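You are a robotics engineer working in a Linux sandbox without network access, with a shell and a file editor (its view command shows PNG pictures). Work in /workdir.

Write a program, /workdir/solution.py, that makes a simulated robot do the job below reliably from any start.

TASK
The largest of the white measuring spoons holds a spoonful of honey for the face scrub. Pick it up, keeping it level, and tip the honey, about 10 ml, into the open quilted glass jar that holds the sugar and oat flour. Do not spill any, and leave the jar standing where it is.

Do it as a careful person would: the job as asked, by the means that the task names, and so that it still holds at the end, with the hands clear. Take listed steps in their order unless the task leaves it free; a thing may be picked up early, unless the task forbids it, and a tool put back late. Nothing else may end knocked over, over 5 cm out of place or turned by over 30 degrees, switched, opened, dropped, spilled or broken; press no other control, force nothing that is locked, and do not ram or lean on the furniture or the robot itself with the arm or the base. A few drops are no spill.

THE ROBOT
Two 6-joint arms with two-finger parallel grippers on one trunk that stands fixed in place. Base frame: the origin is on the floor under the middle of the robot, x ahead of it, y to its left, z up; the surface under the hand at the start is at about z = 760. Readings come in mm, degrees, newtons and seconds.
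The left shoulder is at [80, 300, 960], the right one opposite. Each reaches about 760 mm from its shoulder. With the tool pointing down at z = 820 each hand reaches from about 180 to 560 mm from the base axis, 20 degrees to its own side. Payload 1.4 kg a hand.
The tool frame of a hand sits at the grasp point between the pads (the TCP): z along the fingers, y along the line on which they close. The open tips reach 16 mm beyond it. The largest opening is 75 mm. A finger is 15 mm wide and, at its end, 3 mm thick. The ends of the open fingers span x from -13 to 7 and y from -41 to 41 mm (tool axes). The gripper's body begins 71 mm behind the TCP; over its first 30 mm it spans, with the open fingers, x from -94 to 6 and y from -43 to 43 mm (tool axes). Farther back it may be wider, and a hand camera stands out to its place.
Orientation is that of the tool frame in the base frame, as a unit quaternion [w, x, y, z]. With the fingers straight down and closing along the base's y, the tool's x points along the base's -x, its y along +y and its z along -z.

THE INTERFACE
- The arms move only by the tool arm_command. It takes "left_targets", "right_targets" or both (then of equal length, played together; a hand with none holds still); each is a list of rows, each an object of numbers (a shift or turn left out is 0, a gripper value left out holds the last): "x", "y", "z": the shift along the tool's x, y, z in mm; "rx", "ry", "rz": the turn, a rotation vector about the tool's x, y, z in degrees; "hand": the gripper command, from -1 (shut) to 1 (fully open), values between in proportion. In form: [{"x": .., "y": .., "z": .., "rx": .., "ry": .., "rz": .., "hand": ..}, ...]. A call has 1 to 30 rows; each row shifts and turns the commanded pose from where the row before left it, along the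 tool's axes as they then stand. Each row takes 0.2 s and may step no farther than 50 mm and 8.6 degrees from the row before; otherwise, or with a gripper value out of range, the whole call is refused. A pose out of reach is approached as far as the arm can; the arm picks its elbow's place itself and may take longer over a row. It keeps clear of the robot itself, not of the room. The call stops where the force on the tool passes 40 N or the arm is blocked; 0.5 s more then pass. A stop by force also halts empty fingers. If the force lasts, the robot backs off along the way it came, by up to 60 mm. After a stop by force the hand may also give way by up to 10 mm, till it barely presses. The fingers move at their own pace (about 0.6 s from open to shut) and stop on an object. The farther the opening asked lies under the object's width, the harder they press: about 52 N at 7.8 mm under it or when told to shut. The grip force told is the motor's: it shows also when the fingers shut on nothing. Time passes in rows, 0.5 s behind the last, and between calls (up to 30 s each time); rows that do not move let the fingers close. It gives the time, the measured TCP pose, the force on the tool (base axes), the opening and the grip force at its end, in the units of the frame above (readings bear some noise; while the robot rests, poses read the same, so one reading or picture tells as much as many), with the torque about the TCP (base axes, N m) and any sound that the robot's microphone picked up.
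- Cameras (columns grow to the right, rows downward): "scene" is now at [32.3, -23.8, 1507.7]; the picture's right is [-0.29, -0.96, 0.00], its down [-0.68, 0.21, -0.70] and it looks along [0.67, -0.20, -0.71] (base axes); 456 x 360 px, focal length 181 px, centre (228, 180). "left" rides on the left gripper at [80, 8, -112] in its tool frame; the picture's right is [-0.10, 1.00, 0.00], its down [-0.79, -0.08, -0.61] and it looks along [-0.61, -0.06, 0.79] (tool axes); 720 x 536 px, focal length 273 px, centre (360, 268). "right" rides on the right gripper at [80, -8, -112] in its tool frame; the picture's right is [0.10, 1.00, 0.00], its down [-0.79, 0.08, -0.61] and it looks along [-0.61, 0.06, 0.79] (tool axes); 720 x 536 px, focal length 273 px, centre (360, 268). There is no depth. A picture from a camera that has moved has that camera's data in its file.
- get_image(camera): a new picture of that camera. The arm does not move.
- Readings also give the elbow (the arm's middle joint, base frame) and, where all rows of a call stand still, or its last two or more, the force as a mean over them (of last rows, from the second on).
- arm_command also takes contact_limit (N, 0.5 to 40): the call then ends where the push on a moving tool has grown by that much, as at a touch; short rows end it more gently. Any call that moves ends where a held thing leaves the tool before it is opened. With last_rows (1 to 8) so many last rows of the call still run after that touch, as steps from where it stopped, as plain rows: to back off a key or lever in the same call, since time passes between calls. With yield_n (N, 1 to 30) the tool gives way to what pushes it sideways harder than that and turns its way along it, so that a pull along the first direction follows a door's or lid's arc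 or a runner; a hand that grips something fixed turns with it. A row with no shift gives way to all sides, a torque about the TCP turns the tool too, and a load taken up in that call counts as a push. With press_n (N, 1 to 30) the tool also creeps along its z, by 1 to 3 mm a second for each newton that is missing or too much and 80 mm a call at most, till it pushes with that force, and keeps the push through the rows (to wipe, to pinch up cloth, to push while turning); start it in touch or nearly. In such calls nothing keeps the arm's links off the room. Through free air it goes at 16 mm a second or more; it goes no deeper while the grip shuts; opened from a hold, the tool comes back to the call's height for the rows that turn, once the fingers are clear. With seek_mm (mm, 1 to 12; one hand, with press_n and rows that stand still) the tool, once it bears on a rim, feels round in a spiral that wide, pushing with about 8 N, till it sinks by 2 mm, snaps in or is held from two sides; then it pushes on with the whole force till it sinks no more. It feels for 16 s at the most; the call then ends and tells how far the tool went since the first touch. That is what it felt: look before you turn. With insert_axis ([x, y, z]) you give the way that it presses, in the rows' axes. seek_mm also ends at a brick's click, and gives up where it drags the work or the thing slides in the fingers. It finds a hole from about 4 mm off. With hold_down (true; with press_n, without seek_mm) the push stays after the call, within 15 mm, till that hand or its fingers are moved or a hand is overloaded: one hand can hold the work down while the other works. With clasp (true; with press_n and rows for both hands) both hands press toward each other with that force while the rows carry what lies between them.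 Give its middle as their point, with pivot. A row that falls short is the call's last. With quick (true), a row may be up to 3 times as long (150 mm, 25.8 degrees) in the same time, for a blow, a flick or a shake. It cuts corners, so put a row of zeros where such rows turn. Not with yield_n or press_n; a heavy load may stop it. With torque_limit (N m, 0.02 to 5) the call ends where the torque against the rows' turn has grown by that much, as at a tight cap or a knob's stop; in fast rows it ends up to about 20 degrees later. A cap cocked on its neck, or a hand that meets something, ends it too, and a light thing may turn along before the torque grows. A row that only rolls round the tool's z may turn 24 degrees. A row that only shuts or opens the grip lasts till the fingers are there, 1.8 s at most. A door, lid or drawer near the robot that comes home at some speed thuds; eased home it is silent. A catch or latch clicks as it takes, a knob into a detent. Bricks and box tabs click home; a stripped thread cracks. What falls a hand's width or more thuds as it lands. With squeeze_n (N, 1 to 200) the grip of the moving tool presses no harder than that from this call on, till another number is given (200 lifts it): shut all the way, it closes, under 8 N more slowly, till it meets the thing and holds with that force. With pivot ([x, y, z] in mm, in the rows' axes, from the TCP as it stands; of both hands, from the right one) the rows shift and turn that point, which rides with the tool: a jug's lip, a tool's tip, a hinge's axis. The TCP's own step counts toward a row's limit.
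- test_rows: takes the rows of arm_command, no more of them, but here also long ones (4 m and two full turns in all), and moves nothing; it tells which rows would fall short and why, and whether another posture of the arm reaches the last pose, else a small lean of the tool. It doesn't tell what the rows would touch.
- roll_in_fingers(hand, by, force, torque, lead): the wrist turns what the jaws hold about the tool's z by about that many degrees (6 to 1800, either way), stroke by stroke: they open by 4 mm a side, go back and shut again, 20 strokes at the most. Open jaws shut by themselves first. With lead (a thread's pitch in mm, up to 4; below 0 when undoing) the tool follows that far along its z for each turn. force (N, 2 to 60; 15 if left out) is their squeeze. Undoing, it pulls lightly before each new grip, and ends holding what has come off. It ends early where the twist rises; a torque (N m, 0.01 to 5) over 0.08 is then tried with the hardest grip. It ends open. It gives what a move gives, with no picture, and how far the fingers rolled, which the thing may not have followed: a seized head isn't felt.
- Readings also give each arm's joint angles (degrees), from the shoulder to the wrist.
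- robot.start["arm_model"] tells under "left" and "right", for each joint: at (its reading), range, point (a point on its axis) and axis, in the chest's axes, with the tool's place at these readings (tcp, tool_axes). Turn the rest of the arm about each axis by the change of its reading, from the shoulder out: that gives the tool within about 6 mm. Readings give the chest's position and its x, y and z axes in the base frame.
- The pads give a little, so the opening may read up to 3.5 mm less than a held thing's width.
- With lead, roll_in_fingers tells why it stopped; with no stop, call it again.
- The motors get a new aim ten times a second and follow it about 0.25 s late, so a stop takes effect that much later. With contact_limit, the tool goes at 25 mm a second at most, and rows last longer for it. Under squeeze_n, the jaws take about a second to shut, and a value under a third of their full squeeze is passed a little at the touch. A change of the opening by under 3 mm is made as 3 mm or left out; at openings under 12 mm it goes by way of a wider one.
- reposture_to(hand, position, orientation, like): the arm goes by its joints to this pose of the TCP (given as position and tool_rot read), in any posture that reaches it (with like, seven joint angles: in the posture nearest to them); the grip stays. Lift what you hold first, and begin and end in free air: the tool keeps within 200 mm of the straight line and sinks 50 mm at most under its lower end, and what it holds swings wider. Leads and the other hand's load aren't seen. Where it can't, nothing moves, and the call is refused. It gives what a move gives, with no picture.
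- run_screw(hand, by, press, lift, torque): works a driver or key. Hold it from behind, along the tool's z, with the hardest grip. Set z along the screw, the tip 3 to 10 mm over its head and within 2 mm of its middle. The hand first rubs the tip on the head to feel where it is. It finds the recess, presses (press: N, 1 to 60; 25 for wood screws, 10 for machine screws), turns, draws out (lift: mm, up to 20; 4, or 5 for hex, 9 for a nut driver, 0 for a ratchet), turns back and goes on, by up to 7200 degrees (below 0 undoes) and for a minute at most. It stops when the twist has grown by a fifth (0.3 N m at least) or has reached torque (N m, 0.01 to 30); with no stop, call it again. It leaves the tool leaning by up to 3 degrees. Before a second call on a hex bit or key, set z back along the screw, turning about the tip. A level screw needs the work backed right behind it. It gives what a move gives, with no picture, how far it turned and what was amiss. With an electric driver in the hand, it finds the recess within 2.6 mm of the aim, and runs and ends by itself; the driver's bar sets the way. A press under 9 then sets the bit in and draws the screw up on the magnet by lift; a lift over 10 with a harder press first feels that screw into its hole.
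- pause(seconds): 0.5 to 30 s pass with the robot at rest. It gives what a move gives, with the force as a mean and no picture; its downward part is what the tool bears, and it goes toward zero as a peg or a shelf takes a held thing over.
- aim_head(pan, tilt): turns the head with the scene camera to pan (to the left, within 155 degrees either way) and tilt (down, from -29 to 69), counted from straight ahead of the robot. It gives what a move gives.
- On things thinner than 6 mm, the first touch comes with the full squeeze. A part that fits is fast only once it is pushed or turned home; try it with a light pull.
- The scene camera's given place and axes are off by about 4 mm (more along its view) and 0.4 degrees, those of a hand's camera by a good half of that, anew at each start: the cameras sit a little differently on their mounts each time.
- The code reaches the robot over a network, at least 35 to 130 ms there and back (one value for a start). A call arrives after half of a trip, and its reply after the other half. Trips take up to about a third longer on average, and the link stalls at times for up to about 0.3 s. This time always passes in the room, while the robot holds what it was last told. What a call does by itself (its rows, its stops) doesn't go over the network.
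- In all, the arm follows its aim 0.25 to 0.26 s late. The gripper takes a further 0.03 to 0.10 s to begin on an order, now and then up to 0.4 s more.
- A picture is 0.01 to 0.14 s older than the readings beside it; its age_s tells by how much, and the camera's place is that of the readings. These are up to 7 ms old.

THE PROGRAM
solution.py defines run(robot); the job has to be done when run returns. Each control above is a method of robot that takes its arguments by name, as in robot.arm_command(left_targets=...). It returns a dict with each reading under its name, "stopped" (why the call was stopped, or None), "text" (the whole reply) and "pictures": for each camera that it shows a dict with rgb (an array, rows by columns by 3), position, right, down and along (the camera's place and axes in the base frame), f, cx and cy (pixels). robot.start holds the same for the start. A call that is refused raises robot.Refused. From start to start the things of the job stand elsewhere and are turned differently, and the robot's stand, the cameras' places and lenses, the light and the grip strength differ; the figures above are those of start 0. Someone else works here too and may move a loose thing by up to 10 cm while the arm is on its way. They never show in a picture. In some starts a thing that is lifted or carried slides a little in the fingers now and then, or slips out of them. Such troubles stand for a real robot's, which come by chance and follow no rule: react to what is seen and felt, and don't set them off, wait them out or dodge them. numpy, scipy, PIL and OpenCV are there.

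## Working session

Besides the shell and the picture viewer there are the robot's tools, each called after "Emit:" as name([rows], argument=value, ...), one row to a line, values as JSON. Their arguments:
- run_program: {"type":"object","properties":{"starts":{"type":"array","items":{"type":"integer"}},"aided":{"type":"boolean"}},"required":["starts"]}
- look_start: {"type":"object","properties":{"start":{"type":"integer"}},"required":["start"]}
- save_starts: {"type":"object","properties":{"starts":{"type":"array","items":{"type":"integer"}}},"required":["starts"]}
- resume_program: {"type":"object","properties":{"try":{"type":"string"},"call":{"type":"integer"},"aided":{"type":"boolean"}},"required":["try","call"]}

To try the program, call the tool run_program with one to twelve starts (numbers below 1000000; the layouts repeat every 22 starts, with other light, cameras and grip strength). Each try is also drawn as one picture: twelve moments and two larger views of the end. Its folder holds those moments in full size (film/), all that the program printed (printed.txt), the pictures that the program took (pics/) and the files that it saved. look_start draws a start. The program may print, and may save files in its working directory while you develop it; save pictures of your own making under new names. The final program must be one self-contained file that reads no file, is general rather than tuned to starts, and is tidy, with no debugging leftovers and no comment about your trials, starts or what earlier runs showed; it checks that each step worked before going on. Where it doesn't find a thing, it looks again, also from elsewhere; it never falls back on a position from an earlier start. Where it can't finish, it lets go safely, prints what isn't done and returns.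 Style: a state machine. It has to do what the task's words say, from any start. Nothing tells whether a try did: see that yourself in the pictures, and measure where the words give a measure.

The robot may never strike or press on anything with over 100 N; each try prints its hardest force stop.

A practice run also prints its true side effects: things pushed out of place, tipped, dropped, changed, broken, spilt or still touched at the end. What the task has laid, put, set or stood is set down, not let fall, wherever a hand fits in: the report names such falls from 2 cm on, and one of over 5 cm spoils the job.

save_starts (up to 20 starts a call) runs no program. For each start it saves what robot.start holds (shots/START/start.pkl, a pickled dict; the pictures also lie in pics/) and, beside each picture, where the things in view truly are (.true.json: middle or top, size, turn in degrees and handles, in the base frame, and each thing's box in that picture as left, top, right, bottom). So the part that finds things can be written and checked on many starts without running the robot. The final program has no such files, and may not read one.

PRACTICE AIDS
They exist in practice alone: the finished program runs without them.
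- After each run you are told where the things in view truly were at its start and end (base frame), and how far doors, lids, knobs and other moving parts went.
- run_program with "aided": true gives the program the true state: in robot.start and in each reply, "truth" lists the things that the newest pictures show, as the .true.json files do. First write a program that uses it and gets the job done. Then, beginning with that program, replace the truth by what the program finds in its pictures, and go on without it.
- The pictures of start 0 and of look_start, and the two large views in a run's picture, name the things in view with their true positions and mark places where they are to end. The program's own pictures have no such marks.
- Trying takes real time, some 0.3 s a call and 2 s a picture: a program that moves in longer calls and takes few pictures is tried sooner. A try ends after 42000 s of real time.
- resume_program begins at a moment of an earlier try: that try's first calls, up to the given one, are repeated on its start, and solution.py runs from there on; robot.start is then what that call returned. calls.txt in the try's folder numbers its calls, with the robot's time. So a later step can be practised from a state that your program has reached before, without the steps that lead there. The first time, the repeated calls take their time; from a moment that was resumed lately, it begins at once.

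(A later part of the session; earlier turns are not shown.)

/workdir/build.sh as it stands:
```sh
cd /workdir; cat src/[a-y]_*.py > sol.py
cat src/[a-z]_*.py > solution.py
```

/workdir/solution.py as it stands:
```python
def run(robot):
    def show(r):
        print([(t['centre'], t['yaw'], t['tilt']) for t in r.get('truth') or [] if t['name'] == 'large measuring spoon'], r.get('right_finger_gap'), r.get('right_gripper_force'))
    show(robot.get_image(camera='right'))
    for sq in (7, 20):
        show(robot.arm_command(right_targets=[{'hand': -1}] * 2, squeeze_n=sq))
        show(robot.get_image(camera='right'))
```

```bash
cd /workdir && sh build.sh && cp sol.py solution.py && wc -l sol.py src/* && sed -n 1,420p sol.py
```

```text
  1262 sol.py
   160 src/a_geometry.py
    84 src/b_arm.py
   222 src/c_vision.py
    86 src/d_belief.py
   303 src/e_plan.py
   407 src/f_job.py
    68 src/z_dev.py
  2592 total
"""Tip the honey from the large measuring spoon into the quilted jar.

The right hand does the job and finds everything with its own camera.  Lengths
are in mm, angles in degrees, and poses are 4 x 4 matrices in the base frame.
"""
from collections import Counter
from contextlib import suppress

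import cv2
import numpy as np
from scipy import ndimage
from scipy.spatial.transform import Rotation

# --------------------------------------------------------------------------
# Poses
# --------------------------------------------------------------------------
X, Y, Z = np.eye(3)


def shift(vector):
    """The pose, or the stack of poses, that shifts by the given vectors."""
    vector = np.asarray(vector, float)
    pose = np.tile(np.eye(4), vector.shape[:-1] + (1, 1))
    pose[..., :3, 3] = vector
    return pose


def turn(axis, angle=1.0):
    """The pose, or the stack of poses, that turns about an axis."""
    vector = np.asarray(angle, float)[..., None] * axis
    pose = shift(np.zeros_like(vector))
    matrix = Rotation.from_rotvec(vector.reshape(-1, 3), degrees=True).as_matrix()
    pose[..., :3, :3] = matrix.reshape(vector.shape + (3,))
    return pose


def nudge(step):
    """The pose for six numbers: a shift and a rotation vector."""
    return shift(step[..., :3]) @ turn(step[..., 3:])


def step_between(start, end):
    """The six numbers that lead from one pose to another, in the first one's axes."""
    change = np.linalg.inv(start) @ end
    angles = Rotation.from_matrix(change[..., :3, :3]).as_rotvec(degrees=True)
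    return np.concatenate([change[..., :3, 3], angles], -1)


def apply(pose, points):
    """Points (n x 3) of a pose's frame, in the frame that the pose is given in."""
    return points @ pose[..., :3, :3].swapaxes(-1, -2) + pose[..., None, :3, 3]


def place(pose):
    return pose[..., :3, 3]


def length(vector):
    return np.linalg.norm(vector, axis=-1)


def bearing(vector):
    return np.degrees(np.arctan2(vector[..., 1], vector[..., 0]))


def spoke(angle):
    """Level unit vectors with the given bearings."""
    angle = np.radians(angle)
    return np.stack([np.cos(angle), np.sin(angle), np.zeros_like(angle)], -1)


def wrap(angle):
    return (angle + 180) % 360 - 180


def grid(*values):
    """All combinations of the given values, as flat arrays."""
    return [axis.ravel() for axis in np.meshgrid(*values, indexing="ij")]


# --------------------------------------------------------------------------
# The things of the job
# --------------------------------------------------------------------------
TABLE_Z = 760.0

# The spoon's frame lies in the middle of its rim, x pointing away from the handle.
BOWL_RADIUS = 23.2
BOWL_INSIDE = 21.5
BOWL_HEIGHT = 17.8
HANDLE_WIDTH = 20.0

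JAR_RADIUS = 33.0
JAR_HEIGHT = 101.3
JAR_NECK = 83.6         # height of the dark ring under the thread
JAR_SUGAR = 50.0        # height of the heap of brown sugar


def resting(x, y, yaw):
    """The pose of the spoon where it lies on the table."""
    spot = np.stack(np.broadcast_arrays(x, y, TABLE_Z + BOWL_HEIGHT), -1)
    return shift(spot) @ turn(Z, yaw)


def on_handle(points):
    """Points in the plane of the rim, lowered onto the sloping handle."""
    return points + 0.166 * (points[..., :1] + 18.7) * Z


# --------------------------------------------------------------------------
# The arm's build
# --------------------------------------------------------------------------
BASE = np.array([60.0, -300.0, 960.0])
SHOULDER = 20.0
UPPER_ARM = 264.0
FOREARM = np.array([245.0, 0.0, 60.0])
WRIST = 74.0
TOOL = np.array([44.0, 0.0, 166.3])     # from the wrist to the TCP, tool axes
FULL_GAP = 75.0
EMPTY_GAP = 10.0                        # fingers that close further than this hold no spoon


def forward(joints):
    """The tool's pose for the six joint angles."""
    q = np.moveaxis(joints, -1, 0)
    return (shift(BASE) @ turn(Z, q[0]) @ shift(SHOULDER * X)
            @ turn(Y, q[1]) @ shift(UPPER_ARM * Z)
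            @ turn(Y, q[2] - 90) @ shift(FOREARM)
            @ turn(Y, q[3] + 90) @ shift(WRIST * Z)
            @ turn(X, q[4] - 90) @ turn(Z, q[5]) @ shift(TOOL))


def inverse(tool):
    """The joint angles for tool poses, and the slack that is left to the arm's limits."""
    across, along = tool[..., :3, 0], tool[..., :3, 2]
    wrist = place(tool @ shift(-TOOL)) - BASE
    swing = bearing(wrist)
    outward, sideways = spoke(swing), spoke(swing + 90)
    pitch = np.arctan2((along * outward).sum(-1), along[..., 2]) % (2 * np.pi)
    out = length(wrist[..., :2]) - SHOULDER - WRIST * np.sin(pitch)
    up = wrist[..., 2] - WRIST * np.cos(pitch)
    span, forearm = np.hypot(out, up), length(FOREARM)
    bend = np.arccos(np.clip((span ** 2 - UPPER_ARM ** 2 - forearm ** 2)
                             / (2 * UPPER_ARM * forearm), -1, 0.975))
    shoulder = np.arctan2(out, up) - np.arctan2(forearm * np.sin(bend),
                                                UPPER_ARM + forearm * np.cos(bend))
    elbow = bend + np.arctan2(FOREARM[2], FOREARM[0])
    sway = np.arccos(np.clip((along * sideways).sum(-1), -1, 1))
    unrolled = outward * np.cos(pitch)[..., None] - Z * np.sin(pitch)[..., None]
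    roll = np.arctan2((across * np.cross(along, unrolled)).sum(-1), (across * unrolled).sum(-1))
    q = [swing, *np.degrees([shoulder, elbow, pitch - shoulder - elbow, sway, roll])]
    slack = np.minimum.reduce([(UPPER_ARM + forearm - span) / 2, 165 - q[2], 86 - abs(q[3]),
                               78 - abs(q[4] - 90), 116 - abs(q[5])])
    return np.stack(q, -1), slack


def leaning(heading, lean):
    """The fingers pointing down, then raised by `lean` toward `heading`; camera below them."""
    return turn(Z, heading) @ turn(Y, 180 - np.asarray(lean, float))


# --------------------------------------------------------------------------
# Moving the arm
# --------------------------------------------------------------------------
FRICTION = np.array([0.15, 0.5, 0.4, 0.25, 0.3, 0.2])   # how far each joint trails its aim
ROWS_PER_CALL = 30


class Blocked(Exception):
    """A step was cut short."""


def eased(count):
    """`count` shares of a way, with a soft start and a soft end."""
    return (1 - np.cos(np.linspace(0, np.pi, count + 1)[1:])) / 2


def rows_for(distance, angle, pace):
    """How many eased rows a way takes at `pace` mm a row at the most."""
    return int(np.pi / 2 * max(distance / pace, angle / min(pace / 2, 5.5))) + 2


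def straight(start, end, pace):
    """Poses on the straight way from one pose to another."""
    step = step_between(start, end)
    shares = eased(rows_for(length(step[:3]), length(step[3:]), pace))
    return start @ nudge(shares[:, None] * step)


def in_short_steps(corners):
    """The joint readings on a way through the given ones, none too far from the last."""
    steps = step_between(forward(corners[:-1]), forward(corners[1:]))
    counts = np.maximum(length(steps[:, :3]) // 32, length(steps[:, 3:]) // 6).astype(int) + 1
    return np.vstack([np.linspace(start, end, count + 1)[1:]
                      for start, end, count in zip(corners, corners[1:], counts)])


class Arm:
    """The right arm, in terms of its own readings."""

    def __init__(self, robot):
        self.robot = robot
        self._read(robot.start)
        self.aim = self.joints

    def _read(self, reply):
        quaternion = np.roll(reply["right_tool_rot"], -1)
        attitude = turn(Rotation.from_quat(quaternion).as_rotvec(degrees=True))
        self.joints = inverse(shift(reply["right_position"]) @ attitude)[0]
        self.gap = reply["right_finger_gap"]

    def _play(self, rows, aim, **limits):
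        try:
            reply = self.robot.arm_command(right_targets=rows, **limits)
        except self.robot.Refused as refusal:
            raise Blocked(refusal) from refusal
        self._read(reply)
        fell_short = "out of reach" in reply["text"] and abs(self.joints - aim).max() > 2.5
        if reply["stopped"] or fell_short:
            self.aim = self.joints
            raise Blocked(reply["stopped"] or "out of reach")
        self.aim = aim

    def follow(self, path):
        """Take the joints through the given readings, aiming ahead by their friction."""
        path = in_short_steps(np.vstack([self.joints, path]))
        for first in range(0, len(path), ROWS_PER_CALL):
            lead = np.clip(self.aim - self.joints, -3 * FRICTION, 3 * FRICTION)
            last, aim, rows = self.joints, self.aim, []
            for joints in path[first:first + ROWS_PER_CALL]:
                lead = np.clip(lead + 5 * (joints - last),
                               np.minimum(lead, -FRICTION), np.maximum(lead, FRICTION))
                step = step_between(forward(aim), forward(joints + lead))
                rows.append(dict(zip(("x", "y", "z", "rx", "ry", "rz"), step.tolist())))
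                last, aim = joints, joints + lead
            self._play(rows, aim)

    def wait(self, seconds):
        self._play([{"x": 0.0}] * round(5 * seconds), self.aim)

    def fingers(self, gap, squeeze=200):
        """Open or close the fingers to a gap."""
        self._play([{"hand": 2 * gap / FULL_GAP - 1}] * 2, self.aim, squeeze_n=squeeze)


# --------------------------------------------------------------------------
# What the things look like
# --------------------------------------------------------------------------
EDGE, ANY_EDGE, LINE = range(3)


class Outline:
    """Points on a thing, each with a tangent, where a picture shows an edge or a dark line.

    An EDGE is brighter on the right of its tangent than on the left; ANY_EDGE on either side.
    """

    def __init__(self, kind, *strokes):
        self.kind = kind
        self.points = np.vstack([(stroke[1:] + stroke[:-1]) / 2 for stroke in strokes])
        tangents = np.vstack([np.diff(stroke, axis=0) for stroke in strokes])
        self.ahead = self.points + tangents / length(tangents)[:, None]


def circle(middle, radius, count, start=0, end=360):
    return middle + radius * spoke(np.linspace(start, end, count + 1))


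def finger_outline(gap):
    """The outline of both fingertips, as the hand's camera sees them."""
    corners = np.array([[-30, 0.6, -12], [-5, 0.5, 16], [4, 0.6, 16], [4, 3, 16], [5, 8.7, -12]])
    corners = corners + gap / 2 * Y
    stroke = np.stack([np.interp([0, 0.25, 0.5, 0.75, 1, 2, 3, 3.25, 3.5, 3.75, 4],
                                 np.arange(5), column) for column in corners.T], -1)
    return Outline(EDGE, stroke[::-1], stroke * [1, -1, 1])


HONEY_EDGE = circle(0, BOWL_INSIDE, 24)
SPOONFUL = circle(-2 * Z, 15, 24)       # a spoonful covers this ring; the last smear does not
HANDLE_EDGE = on_handle(np.vstack([np.linspace([-26, -10.2, 0], [-92, -11, 0], 10),
                                   circle(-99.3 * X, 11, 5, 270, 90),
                                   np.linspace([-92, 11, 0], [-26, 10.2, 0], 10)]))
HOLE_EDGE = on_handle(circle(-101.7 * X, 2.6, 10))
HONEY = Outline(EDGE, HONEY_EDGE)
HANDLE = Outline(EDGE, HANDLE_EDGE, HOLE_EDGE)
SPOON = Outline(EDGE, HONEY_EDGE, HANDLE_EDGE, HOLE_EDGE)
HELD_SPOON = Outline(ANY_EDGE,          # what shows from behind and between the fingers
                     on_handle(np.linspace([-24, -10.1, 0], [-96, -11.25, 0], 14)),
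                     on_handle(np.linspace([-24, 10.1, 0], [-96, 11.25, 0], 14)),
                     on_handle(circle(-98.1 * X, 11.3, 14, 265, 95)),
                     on_handle(circle(-98.1 * X, 11.3, 14, 260, 100)) - 2.3 * Z,
                     on_handle(circle(-100.7 * X, 2.7, 14)),
                     circle(0, BOWL_INSIDE, 8, 158, 202),
                     circle(-0.2 * Z, BOWL_RADIUS, 5, -15, 28))
JAR = Outline(LINE, circle(JAR_HEIGHT * Z, 31.7, 36), circle(JAR_NECK * Z, JAR_RADIUS, 36))
JAR_FOOT = Outline(EDGE, circle(0, 27.5, 20, -65, 65))      # with x toward the camera

FINGER_HULL = np.array([[4, 0, 16], [-5, 0, 16], [4, 3, 16], [-70, 0, -62], [7, 0, -72],
                        [7, 24, -58], [7, 24, -72]])
PALM_HULL = np.array([[x, y, z] for x, y, z in zip(*grid([-95, 8], [-44, 44], [-62, -95]))])


class Picture:
    """A picture from the hand's camera, with the joint readings that belong to it."""

    def __init__(self, shot, joints, gap):
        self.joints, self.gap = joints, gap
        self.focal, self.centre = shot["f"], np.array([shot["cx"], shot["cy"]]) - 0.5
        rgb = shot["rgb"].astype(np.float32)
        table = np.median(rgb[:len(rgb) // 3].reshape(-1, 3), axis=0)
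        red, green, blue = cv2.split(cv2.GaussianBlur(rgb / table, (0, 0), 1.0))
        yellow = np.minimum(red, green)
        self.amber = (yellow - blue) / (yellow + blue + 0.1)
        self.grey = (red + green + blue) / 3
        down, right = np.gradient(self.grey - cv2.GaussianBlur(self.grey, (0, 0), 3.0))
        self.slopes = np.dstack([right, down])
        self.bends = np.dstack([np.gradient(right, axis=1), *np.gradient(down)[::-1]])
        plain = np.dstack(np.gradient(self.grey)[::-1])
        self.crests = np.dstack([plain, ndimage.maximum_filter(length(plain), 5)])
        self.open = np.ones_like(self.grey)

    def pixels(self, points):
        """Where points, given in the camera's frame, show."""
        return points[..., :2] / np.maximum(points[..., 2:], 1.0) * self.focal + self.centre

    def cover(self, points):
        """The part of the picture that the hull of these points covers, and a little more."""
        hull = cv2.convexHull(self.pixels(points).round().astype(np.int32))
        mask = cv2.fillConvexPoly(np.zeros(self.grey.shape, np.uint8), hull, 1)
        return cv2.polylines(mask, [hull], True, 1, 15) > 0

    def things(self):
        """The part of the picture that shows something other than bare table."""
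        busy = (length(self.slopes) > 0.013) | (self.grey < 0.45) | (abs(self.amber) > 0.06)
        disc = cv2.getStructuringElement(cv2.MORPH_ELLIPSE, (19, 19))
        return cv2.morphologyEx(busy.astype(np.uint8), cv2.MORPH_CLOSE, disc) > 0

    def amber_share(self, points):
        """The share of these points, given in the camera's frame, that look amber."""
        return (self.sample(self.amber, self.pixels(points)) > 0.07).mean()

    @staticmethod
    def sample(layer, pixels):
        """A layer's values at any number of pixels; zero outside the picture."""
        flat = pixels.reshape(-1, 2).astype(np.float32)
        sheet = np.resize(flat, (len(flat) // 1024 + 1, 1024, 2))
        values = cv2.remap(layer, sheet, None, cv2.INTER_LINEAR).reshape(-1, *layer.shape[2:])
        return values[:len(flat)].reshape(pixels.shape[:-1] + layer.shape[2:])

    def trace(self, outline, poses):
        """The pixels of an outline at poses in the camera's frame, and its normals there."""
        pixels = self.pixels(apply(poses, outline.points))
        tangents = self.pixels(apply(poses, outline.ahead)) - pixels
        return pixels, tangents[..., ::-1] * [-1, 1] / (length(tangents)[..., None] + 1e-9)

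    def contrast(self, kind, pixels, normals):
        """How strong an edge or line is across the normals, and how clean (-1 to 1)."""
        if kind == EDGE:
            slopes = self.sample(self.slopes, pixels)
            strength, whole = (slopes * normals).sum(-1), length(slopes)
        elif kind == ANY_EDGE:
            crests = self.sample(self.crests, pixels)
            strength, whole = abs((crests[..., :2] * normals).sum(-1)), crests[..., 2]
        else:
            bends = self.sample(self.bends, pixels) * [1, 2, 1]
            strength = (bends * normals[..., [0, 0, 1]] * normals[..., [0, 1, 1]]).sum(-1)
            whole = length(bends * [1, 0.5 ** 0.5, 1])
        return strength, (strength / np.hypot(whole, 0.005)) ** 3

    def best(self, outline, camera, poses, handicaps=0):
        """Of many poses, the one where the outline fits best, and how well (0 to 1)."""
        poses = poses.reshape(-1, 4, 4)
        pixels, normals = self.trace(outline, np.linalg.inv(camera) @ poses)
        shown = self.sample(self.open, pixels)
        fits = (np.maximum(self.contrast(outline.kind, pixels, normals)[1], -0.2) * shown).sum(-1)
        scores = fits / np.maximum(shown.sum(-1), 0.8 * len(outline.points)) - handicaps
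        return poses[scores.argmax()], scores.max()

    def measure(self, outline, pose, reach, masked=True):
        """Where the outline truly runs, within `reach` pixels of where the pose puts it."""
        pixels, normals = self.trace(outline, pose)
        offsets = np.arange(-reach, reach + 0.1, 0.25)
        probes = pixels + offsets[:, None, None] * normals
        strength, clean = self.contrast(outline.kind, probes, normals)
        strength = ndimage.gaussian_filter1d(strength, 2, axis=0, mode="nearest")
        peak = strength.argmax(0), np.arange(len(pixels))
        found = (clean[peak] > 0.5) & (abs(offsets[peak[0]]) < reach)
        if masked:
            found &= self.sample(self.open, probes[peak]) > 0.99
        return probes[peak], normals * found[:, None]


def shifts(reach, step):
    """Level shifts on a square grid."""
    x, y = grid(*[np.arange(-reach, reach + step / 2, step)] * 2)
    return shift(np.stack([x, y, 0 * x], -1))


def along_sight(camera, pose, shares):
    """The pose moved along the line of sight by shares of its distance."""
    return shift(np.outer(shares, place(pose) - place(camera))) @ pose


def amber_spots(picture, camera, height):
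    """The places at a height over the table that show a round amber patch, best first."""
    x, y = np.meshgrid(np.arange(150, 1000, 3.0), np.arange(-650, 450, 3.0))
    points = np.dstack([x, y, np.full_like(x, TABLE_Z + height)])
    pixels = picture.pixels(apply(np.linalg.inv(camera), points))
    amber = picture.sample(np.clip(picture.amber, 0, 0.15) * picture.open, pixels)
    patch = cv2.GaussianBlur(amber, (0, 0), 3) - cv2.GaussianBlur(amber, (0, 0), 7)
    sight = place(camera) - points
    near = length(sight) < np.minimum(650, 3 * sight[..., 2])
    peaks = (patch == ndimage.maximum_filter(patch, 11)) & (patch > 0.01) & near
    return points[peaks][np.argsort(-patch[peaks])[:10]]


def find_spoon(picture, camera):
    """The spoon with the honey where it lies on the table: its pose and a score."""
    finds = [(None, 0.0)]
    for x, y, _ in amber_spots(picture, camera, BOWL_HEIGHT):
        pose, score = picture.best(HONEY, camera, shifts(9, 1.5) @ resting(x, y, 0))
```

```bash
cd /workdir && sed -n 420,860p sol.py
```

```text
        pose, score = picture.best(HONEY, camera, shifts(9, 1.5) @ resting(x, y, 0))
        if score < 0.4:
            continue
        turned = resting(*place(pose)[:2], np.arange(0, 360, 1.5))
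        pose, score = picture.best(SPOON, camera, shifts(1, 1)[:, None] @ turned)
        for span in (1.0, 0.3):
            nearer = along_sight(camera, pose, np.linspace(-0.08, 0.08, 13) * span)
            poses = nearer[:, None] @ turn(Z, np.linspace(-2, 2, 7) * span)
            pose, score = picture.best(SPOON, camera, shifts(span, span)[:, None, None] @ poses)
        if picture.amber_share(apply(np.linalg.inv(camera) @ pose, SPOONFUL)) > 0.5:
            finds.append((pose, min(picture.best(part, camera, pose)[1]
                                    for part in (HONEY, HANDLE))))
    return max(finds, key=lambda find: find[1])


def find_grip(picture, lens, grip):
    """The tool's pose in the frame of the held spoon, which may have slid, and a score."""
    sliding = np.arange(-12, 13, 1.5), 0, np.arange(-11, 6, 0.5), 0, np.arange(-12, 12.1, 0.4), 0
    sideways = 0, np.linspace(-0.4, 0.4, 5), 0, 0, 0, np.arange(-2.4, 2.5, 0.2)
    fine = np.arange(-3, 3.1, 0.5), 0, np.arange(-1.5, 1.6, 0.25), 0, np.arange(-2, 2.1, 0.25), 0
    pads = shift(place(grip) - 4 * Z)
    finds = []
    for stages in ((sliding, sideways, fine), (sideways, sliding, sideways, fine)):
        slide = np.zeros(6)
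        for ranges in stages:
            slides = slide + np.transpose(grid(*ranges))
            spoons = np.linalg.inv(grip) @ pads @ nudge(slides) @ np.linalg.inv(pads)
            spoon, score = picture.best(HELD_SPOON, lens, spoons,
                                        0.013 * np.minimum(length(slides), 7))
            slide = step_between(pads, grip @ spoon @ pads)
        finds.append((np.linalg.inv(spoon), score))
    return max(finds, key=lambda find: find[1])


def find_jar(picture, camera):
    """The open jar with the heap of sugar in it: the pose of its foot and a score."""
    finds = [(None, 0.0)]
    for spot in amber_spots(picture, camera, JAR_SUGAR):
        mouth = shift(spot + (JAR_HEIGHT - JAR_SUGAR) * Z)
        for reach, step, span in ((18, 2, 0.04), (3, 0.75, 0.04), (1, 0.5, 0.015)):
            nearer = along_sight(camera, mouth, [-span, 0, span]) @ shift(-JAR_HEIGHT * Z)
            pose, score = picture.best(JAR, camera, shifts(reach, step)[:, None] @ nearer)
            mouth = pose @ shift(JAR_HEIGHT * Z)
        finds.append((pose, score))
    return max(finds, key=lambda find: find[1])


# --------------------------------------------------------------------------
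# What the robot believes: its own errors and the places of the things
# --------------------------------------------------------------------------
OFFSETS, MOUNT, WOBBLE = slice(0, 6), slice(6, 12), slice(12, 18)
SPOON_SPOT, JAR_SPOT = slice(18, 21), slice(21, 23)
DOUBT = np.array([0.5, 0.4, 0.7, 1.8, 1.8, 1.8,     # each joint's true angle less its reading
                  2.0, 2.0, 3.0, 0.3, 0.3, 0.3,     # the camera on its mount
                  0.3, 0.3, 0.6, 0.1, 0.1, 0.1,     # what differs from picture to picture
                  100, 100, 45,                     # the spoon's x, y and yaw
                  100, 100])                        # the jar's x and y


class Belief:
    """A Kalman filter that is fed with the outlines seen in the pictures."""

    def __init__(self, mount):
        self.mount = mount
        self.state = np.zeros(len(DOUBT))
        self.spread = np.diag(DOUBT ** 2)

    def forget(self, part, value=0):
        self.state[part] = value
        self.spread[part] = self.spread[:, part] = 0
        self.spread[part, part] = np.diag(DOUBT[part] ** 2)

    def lens(self, state):
        """The camera's pose in the tool's frame."""
        return self.mount @ nudge(state[..., MOUNT] + state[..., WOBBLE])

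    def camera(self, picture, state):
        return forward(picture.joints + state[..., OFFSETS]) @ self.lens(state)

    @staticmethod
    def spoon(state):
        return resting(*np.moveaxis(state[..., SPOON_SPOT], -1, 0))

    @staticmethod
    def jar(state):
        return shift(np.insert(state[..., JAR_SPOT], 2, TABLE_Z, -1))

    def fit(self, picture, outline, seen_pose, guess, reaches, masked=True):
        """The state that also explains this outline, its spread, and how surprising it is."""
        self.forget(WOBBLE)
        state, prior = self.state.copy(), np.linalg.inv(self.spread)
        probes = 1e-3 * np.eye(len(state) + 1, len(state), -1)
        for reach in reaches:
            pixels, normals = picture.measure(outline, guess, reach, masked)
            for tolerance in (100, 100, 2, 1, 0.7):
                expected = picture.pixels(apply(seen_pose(state + probes), outline.points))
                misses = ((expected - pixels) * normals).sum(-1)
                slopes = (misses[1:] - misses[0]) / 1e-3
                weighted = slopes / (1 + (misses[0] / tolerance) ** 2)
                information = prior + weighted @ slopes.T
                pull = weighted @ misses[0] + prior @ (state - self.state)
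                state = state - np.linalg.solve(information, pull)
            guess = seen_pose(state)
        change = state - self.state
        return state, np.linalg.inv(information), np.sqrt(change @ prior @ change)

    def see_fingers(self, picture):
        """Learn from the fingertips how the camera sits on its mount."""
        def seen_pose(state):
            return np.linalg.inv(self.lens(state))

        self.state, self.spread, _ = self.fit(picture, finger_outline(picture.gap), seen_pose,
                                              seen_pose(self.state), (10, 5, 2.5), masked=False)

    def see(self, picture, outline, pose_of, part, found):
        """Take in a thing found at a pose. Tell whether it is where it was believed to be."""
        def seen_pose(state):
            return np.linalg.inv(self.camera(picture, state)) @ pose_of(state)

        guess = np.linalg.inv(self.camera(picture, self.state)) @ found
        step = step_between(pose_of(self.state), found)
        stayed = length(step[:3]) < 50 and length(step[3:]) < 15
        if stayed:
            state, spread, surprise = self.fit(picture, outline, seen_pose, guess, (2.5, 2))
            stayed = surprise < 8
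        if not stayed:
            spot = [*place(found)[:2], bearing(found[:3, 0])]
            self.forget(part, spot[:part.stop - part.start])
            state, spread, _ = self.fit(picture, outline, seen_pose, guess, (2.5, 2))
        self.state, self.spread = state, spread
        return stayed


# --------------------------------------------------------------------------
# Free room
# --------------------------------------------------------------------------
SAFE_Z = TABLE_Z + JAR_HEIGHT + 30      # the hand travels above this
HOVER = 130.0                           # and comes down to the table from this height
LEFT_HAND_Y = 215.0                     # it stays to the right of the resting left hand
TRUNK_X, TRUNK_Z = 185.0, 910.0         # ahead of the trunk or above it
SHOULDER_RADIUS = 95.0                  # and away from its own shoulder
CAMERA = np.array([80.0, -8.0, -112.0])
SPOON_BODY = np.vstack([circle(0, BOWL_RADIUS, 12), circle(-BOWL_HEIGHT * Z, 12, 4),
                        HANDLE_EDGE[::2]])
JAR_BODY = np.vstack([circle(height * Z, JAR_RADIUS + 2, 16) for height in (0, JAR_HEIGHT)])


def hand_body(gap):
    """Points all over the hand and its camera, in the tool's frame."""
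    finger = np.array([[0, 2, 16], [6, 9, -12], [-30, 2, -12], [6, 17, -37], [-50, 2, -37],
                       [7, 27, -62], [-30, 27, -62]]) + gap / 2 * Y
    return np.vstack([finger, finger * [1, -1, 1],
                      np.transpose(grid([-98, -44, 8], [-44, 0, 44], [-62, -95])),
                      np.transpose(grid([-80, -10], [-30, 30], [-140, -195])),
                      np.transpose(grid([30, 55], [-8], [-122])),
                      np.transpose(grid([76, 100], [-26, 10], [-105, -130]))])


def slack(tools):
    """Above zero where the arm reaches these poses and keeps the hand off the robot itself."""
    points = apply(tools, hand_body(FULL_GAP))
    from_trunk = np.maximum(points[..., 0] - TRUNK_X, points[..., 2] - TRUNK_Z)
    from_shoulder = length(points[..., :2] - BASE[:2]) - SHOULDER_RADIUS
    return np.minimum(inverse(tools)[1], np.minimum(from_trunk, from_shoulder).min(-1))


def lowest(tools):
    return apply(tools, hand_body(FULL_GAP))[..., 2].min(-1)


def lowest_behind_tips(tools, gap):
    body = hand_body(gap)
    return apply(tools, body[body[:, 2] < -30])[..., 2].min(-1)


def raised(tools, height):
    """Poses on the way up from the table, which slants inward where the reach demands it."""
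    joints, spare = inverse(shift(HOVER * Z) @ tools)
    inward = -spoke(joints[..., 0]) * np.clip(2.3 * (5 - spare), 0, 40)[..., None]
    return shift(height * (Z + inward / HOVER)) @ tools


class Room:
    """Where other things may stand: what no picture has shown to be free."""

    CELL = 6.0
    CORNER = np.array([130.0, -650.0, TABLE_Z + 3])
    SHAPE = (140, 170, 30)

    def __init__(self, views, belief, berth):
        cells = self.CORNER + self.CELL * np.moveaxis(np.indices(self.SHAPE), 0, -1)
        free, votes = np.zeros(self.SHAPE, bool), np.zeros(self.SHAPE, int)
        for picture, verdict in views:
            camera = belief.camera(picture, belief.state)
            seen = picture.sample(verdict, picture.pixels(apply(np.linalg.inv(camera), cells)))
            free |= seen < -0.5
            votes += seen > 0.5
        votes[..., 0] = 2
        taken = np.logical_and.accumulate(~free & (votes >= 2), axis=-1)
        bulky = ndimage.binary_opening(taken[..., 0], np.ones((6, 6)))
        bulky = ndimage.binary_dilation(bulky, iterations=2)      # narrow things lie flat
        taken &= cells[..., 2] < TABLE_Z + np.where(bulky, JAR_HEIGHT, 12)[..., None]
        self.distance = ndimage.distance_transform_edt(~taken) * self.CELL
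        self.belief = belief
        self.berth = berth          # how far the hand keeps from things

    def clearance(self, points):
        """The least distance from sets of points to the jar or any other thing."""
        offset = points - place(self.belief.jar(self.belief.state))
        from_jar = np.maximum(length(offset[..., :2]) - JAR_RADIUS, offset[..., 2] - JAR_HEIGHT)
        cells = np.moveaxis((points - self.CORNER) / self.CELL, -1, 0)
        from_others = ndimage.map_coordinates(self.distance, cells, order=1, mode="nearest")
        return np.minimum(from_jar, from_others + 8).min(-1)    # the cells overstate things

    def margin(self, tools, gap):
        """Above zero where the hand can take these poses and stays clear of everything."""
        points = apply(tools, hand_body(gap))
        return np.minimum.reduce([slack(tools) - 2, self.clearance(points) - self.berth,
                                  lowest_behind_tips(tools, gap) - TABLE_Z - self.berth,
                                  LEFT_HAND_Y - points[..., 1].max(-1)])

    def landing_margin(self, tools, gap):
        """The same, for the whole way down to these poses."""
        return np.min([self.margin(raised(tools, height), gap)
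                       for height in (0, 35, 70, HOVER)], axis=0)


# --------------------------------------------------------------------------
# Plans
# --------------------------------------------------------------------------
GAZE = np.array([-0.21, 0.0, 0.98])     # the middle of the view past the fingers, tool axes
TIP_CORNERS = np.transpose(grid([-5, 5], [-3, 3], [16]))
FINGER_FLANKS = np.array([[0, 0.2, -1], [0, -0.2, -1], [-0.9, 0, -1]])  # up from the shut tips
RELEASE = 22.0                          # how much the fingers open to let go
HANDLE_GAP = 46.0                       # the opening round the handle
BOWL_GAP = 66.0                         # and round the bowl
PIVOT = 30 * X                          # the spoon turns about this when its handle is pushed


def touching(attitude, height):
    """A tool pose with the fingertips' middle over the origin and their end at a height.

    The height counts from the table; the pose is in the frame of a resting spoon.
    """
    middle = apply(attitude, np.array([[-2.0, 0, 8]]))[..., 0, :]
    depth = apply(attitude, TIP_CORNERS)[..., 2].min(-1)
    return shift(-middle * [1, 1, 0] + (height - BOWL_HEIGHT - depth)[..., None] * Z) @ attitude


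# The wrist can tip the spoon right over only if the fingers lean toward the bowl.
HANDLE_GRIPS = shift(np.outer([-42, -42, -54], X)) @ touching(leaning(0, [42, 35, 45]), 3)
BOWL_SKEWS = [0, 15, -15, 30, -30, 38, -38, 45, -45]     # from square across the handle
BOWL_GRIPS = touching(leaning(*grid(np.add.outer(BOWL_SKEWS, [0, 180]), [20, 35, 42, 47])), 4)


def viewpoint(points, heading, distance):
    """A tool pose from which the camera looks steeply down on the points, toward a heading."""
    swings, leans, sways, scales = grid(np.arange(-90, 91, 15), np.arange(-10, 56, 5),
                                        np.arange(-45, 46, 7.5), [0.85, 1, 1.2])
    attitudes = leaning(heading + swings, leans) @ turn(X, sways)
    tools = (shift(points.mean(0)) @ attitudes
             @ shift(-CAMERA - np.outer(distance * scales, GAZE)))
    sights = apply(np.linalg.inv(tools), points) - CAMERA
    off_middle = abs(np.degrees(np.arctan2(-sights[..., 0], sights[..., 2])) - 12).max(-1)
    miss = np.degrees(length(attitudes[:, :3, :3] @ GAZE - (0.42 * spoke(heading) - 0.91 * Z)))
    cost = miss + abs(swings) / 6 + 40 * abs(scales - 1) + 3 * np.maximum(off_middle - 13, 0)
    leftmost = apply(tools, hand_body(FULL_GAP))[..., 1].max(-1)
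    for excess in (5 - slack(tools), SAFE_Z - lowest(tools), leftmost - LEFT_HAND_Y):
        cost += 100 * np.maximum(excess, 0)
    return tools[cost.argmin()]


def pick_margins(room, spoons):
    """For each handle grip: above zero where a spoon that lies so can be taken with it."""
    return room.landing_margin(spoons[..., None, :, :] @ HANDLE_GRIPS, HANDLE_GAP)


def pinch_margins(room, spoons):
    """The same for each grip on the bowl."""
    return room.landing_margin(spoons[..., None, :, :] @ BOWL_GRIPS, BOWL_GAP)


def plan_pick(room, spoon):
    """The tool's pose in the spoon's frame for taking the handle."""
    margins = pick_margins(room, spoon)
    return HANDLE_GRIPS[np.minimum(margins, 5).argmax()] if margins.max() > 0 else None


def plan_fetch(room, spoon):
    """How to pinch the bowl and set the spoon down where its handle is easy to take.

    Gives the tool's pose in the spoon's frame, the spoon's new pose, and the height of the way.
    """
    x, y, angles = grid(np.arange(280, 701, 25), np.arange(-480, 121, 25), np.arange(-135, 136, 15))
    goals = resting(x, y, angles + bearing(spoon[:3, 0]))
    goals = goals[room.clearance(apply(goals, SPOON_BODY)) > 25]
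    steps, outward = step_between(spoon, goals), (place(goals) - BASE)[:, :2]
    picks = room.landing_margin(goals @ HANDLE_GRIPS[0], HANDLE_GAP)
    merit = (25 * np.clip(picks - 2, 0, 8) + np.minimum(room.clearance(place(goals)[:, None]), 120)
             - np.maximum(length(outward) - 480, 0) - 0.1 * length(steps[:, :3])
             - 0.3 * abs(wrap(bearing(goals[:, :3, 0]) - bearing(outward))))
    best, plan = -np.inf, None
    for index in np.flatnonzero(pinch_margins(room, spoon) > 0):
        grip = BOWL_GRIPS[index]
        chosen = np.argsort(-np.where(slack(goals @ grip) > 5, merit, -np.inf))[:200]
        ways = spoon @ nudge(np.linspace(0, 1, 17)[:, None, None] * steps[chosen]) @ grip
        ends = room.landing_margin(ways[[0, -1]], BOWL_GAP).min(0)
        for height in (10, 25, HOVER):
            tools = raised(ways, height)
            spoons = apply(tools[2:] @ np.linalg.inv(grip), SPOON_BODY)
            margins = np.minimum.reduce([ends, room.margin(tools, 2 * BOWL_RADIUS).min(0),
                                         room.clearance(spoons).min(0) - 15])
            total = merit[chosen] + 6 * np.minimum(margins, 8) - height / 2 - index / 3
            total[margins < 0] = -np.inf
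            if total.max() > best:
                best, plan = total.max(), (grip, goals[chosen[total.argmax()]], height)
    return plan


def swung(spoon, angle):
    """Where the spoon lies once its handle has been pushed round by an angle."""
    return spoon @ shift(PIVOT) @ turn(Z, angle) @ shift(-PIVOT)


def pushing(spoon, stroke, share):
    """Tool poses at shares of a stroke that pushes the handle round with the fingertips.

    A stroke holds the fingers' pose, how far from the bowl they push, and the angle.
    """
    fingers, lever, angle = stroke
    beside = shift(-np.multiply.outer(lever, X) + np.copysign(14, angle) * Y)
    begin = -np.copysign(7, angle)
    return shift(place(swung(spoon, begin + share * (angle - begin)) @ beside)) @ fingers


def useful_turns(room, spoon):
    """Angles that swing the spoon toward where the hand can grip it, each with its worth."""
    for angles in np.outer([1, -1], np.arange(10, 181, 5)):
        spoons = swung(spoon, angles)
        free = np.logical_and.accumulate(room.clearance(apply(spoons, SPOON_BODY)) > 14)
        gains = (8 * np.clip(pick_margins(room, spoons).max(-1), 0, 12)
                 + 5 * np.clip(pinch_margins(room, spoons).max(-1), 0, 12)) * free
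        worth = np.where(gains > 5, gains - abs(angles), -np.inf)
        for limit in (60, 45, 30) if gains.max() > 5 else ():
            yield np.clip(angles[worth.argmax()], -limit, limit), worth.max() + limit / 2


def plan_turn(room, spoon):
    """The best stroke. Fingers that overhang the handle would press on it and drag it."""
    swings, leans, rolls, levers = grid(np.arange(-60, 61, 10), [0, 15, 25, 32, 38, 43, 48],
                                        np.arange(-100, 101, 20), [60, 72, 85])
    attitudes = leaning(bearing(place(spoon) - BASE) + swings, leans) @ turn(Z, rolls)
    fingers, flanks = touching(attitudes, 1.5), apply(attitudes, FINGER_FLANKS)
    best, plan = -np.inf, None
    for angle, worth in useful_turns(room, spoon):
        tools = pushing(spoon, (fingers, levers, angle), np.linspace(0, 1, 7)[:, None])
        margins = np.minimum(room.margin(tools, 0).min(0),
                             room.landing_margin(tools[[0, -1]], 0).min(0))
        ahead = spoke(bearing(-spoon[:3, 0]) + np.copysign(90, angle) + np.linspace(0, angle, 4))
        overhang = np.degrees(np.arctan2(flanks @ ahead.T, flanks[..., 2:])).max((1, 2))
        merit = (worth + 2 * np.minimum(margins, 5) - np.maximum(overhang, 15)
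                 + levers / 3 - abs(rolls) / 20 - abs(swings) / 20)
        merit[margins < 0] = -np.inf
        if merit.max() > best:
            best, plan = merit.max(), (fingers[merit.argmax()], levers[merit.argmax()], angle)
    return plan


def pouring(jar, style, tilt):
    """The spoon's pose over the jar at a tilt.

    A style holds the bearing of the pouring lip on the bowl, the spoon's yaw while it is
    level, and how far it yaws for each degree of tilt.
    """
    lip, yaw, drift, tilt = np.broadcast_arrays(*style, tilt)
    ahead = np.interp(tilt, [0, 90], [8, 0])[..., None]
    above = np.interp(tilt, [0, 60], [40, 20])[..., None]
    return (shift(place(jar) + JAR_HEIGHT * Z) @ turn(Z, yaw + drift * tilt + lip)
            @ shift(ahead * X + above * Z) @ turn(Y, tilt)
            @ shift(-BOWL_RADIUS * X) @ turn(Z, -lip))


def plan_pour(room, jar, grip):
    """The style of pouring, and its last tilt, that suit the arm best with this grip."""
    outward = bearing(place(jar) - BASE)
    styles = np.array(grid(np.arange(-90, 91, 10), outward + np.arange(-90, 91, 5),
                           np.linspace(-0.6, 0.6, 7)))
    for last_tilt in (120, 112, 105, 98, 90):
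        tilts = np.linspace(0, last_tilt, 10)[:, None]
        reached = styles[:, slack(pouring(jar, styles, tilts) @ grip).min(0) > 3]
        if reached.size:
            tools = pouring(jar, reached, tilts) @ grip
            clearance = room.clearance(apply(tools, hand_body(20))).min(0)
            margins = np.minimum(slack(tools).min(0) - 3, clearance - 12)
            if margins.max() > 0:
                merit = (np.minimum(margins, 8) - 3 * abs(reached[2])
                         - abs(reached[0]) / 60 - abs(reached[1] - outward) / 60)
                return reached[:, np.where(margins > 0, merit, -np.inf).argmax()], last_tilt
    return None


def plan_jar_look(spoon, grip, jar, turn_number):
    """Where to hold the level spoon so that the camera sees the jar past the handle."""
    swings, backs, sides, heights = grid(np.arange(-75, 76, 15), [-10, 25, 60],
                                         [-90, 90], [70, 100])
    yaws = bearing(place(jar) - BASE) + swings
    poses = jar @ turn(Z, yaws) @ shift(np.stack([-backs, sides, JAR_HEIGHT + heights], -1))
    steps = step_between(spoon, poses)
    cost = length(steps[:, :3]) / 4 + length(steps[:, 3:]) / 2 + abs(swings) / 3 + backs - heights
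    cost += 100 * np.maximum(0, 5 - slack(poses @ grip))
    cost += 200 * (turn_number > 0) * (length(steps[:, 3:]) < 25)
    return poses[cost.argmin()]


def hold_depth(grip):
    """How far the fingertips reach below the top of the handle."""
    corners = apply(grip, TIP_CORNERS)
    return (on_handle(corners * [1, 1, 0]) - corners)[:, 2].max()


def landing_grip(grip):
    """The tool's pose for laying the spoon down: bowl first, if the hand would meet the table."""
    toe = 10 * X - BOWL_HEIGHT * Z
    grips = shift(toe) @ turn(Y, np.arange(20)) @ shift(-toe) @ grip
    return grips[np.minimum(lowest_behind_tips(grips, FULL_GAP) + BOWL_HEIGHT, 13).argmax()]


def plan_put_down(room, near, grip, gap):
    """The free place on the table for the spoon that is nearest to a given one."""
    x, y, angles = grid(*[np.arange(-180, 181, 20)] * 2, np.arange(-60, 61, 15))
    goals = resting(x + near[0, 3], y + near[1, 3], angles + bearing(near[:3, 0]))
    margins = np.minimum(room.landing_margin(goals @ grip, gap),
                         room.clearance(apply(goals, SPOON_BODY)) - 15)
    return goals[(np.hypot(x, y) + abs(angles) - 30 * np.minimum(margins, 1)).argmin()]


# --------------------------------------------------------------------------
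# The job, as a state machine
# --------------------------------------------------------------------------
MOST_STEPS = 70
SPOON_SCORE = 0.51          # the least score for the spoon when it is looked for anywhere,
```

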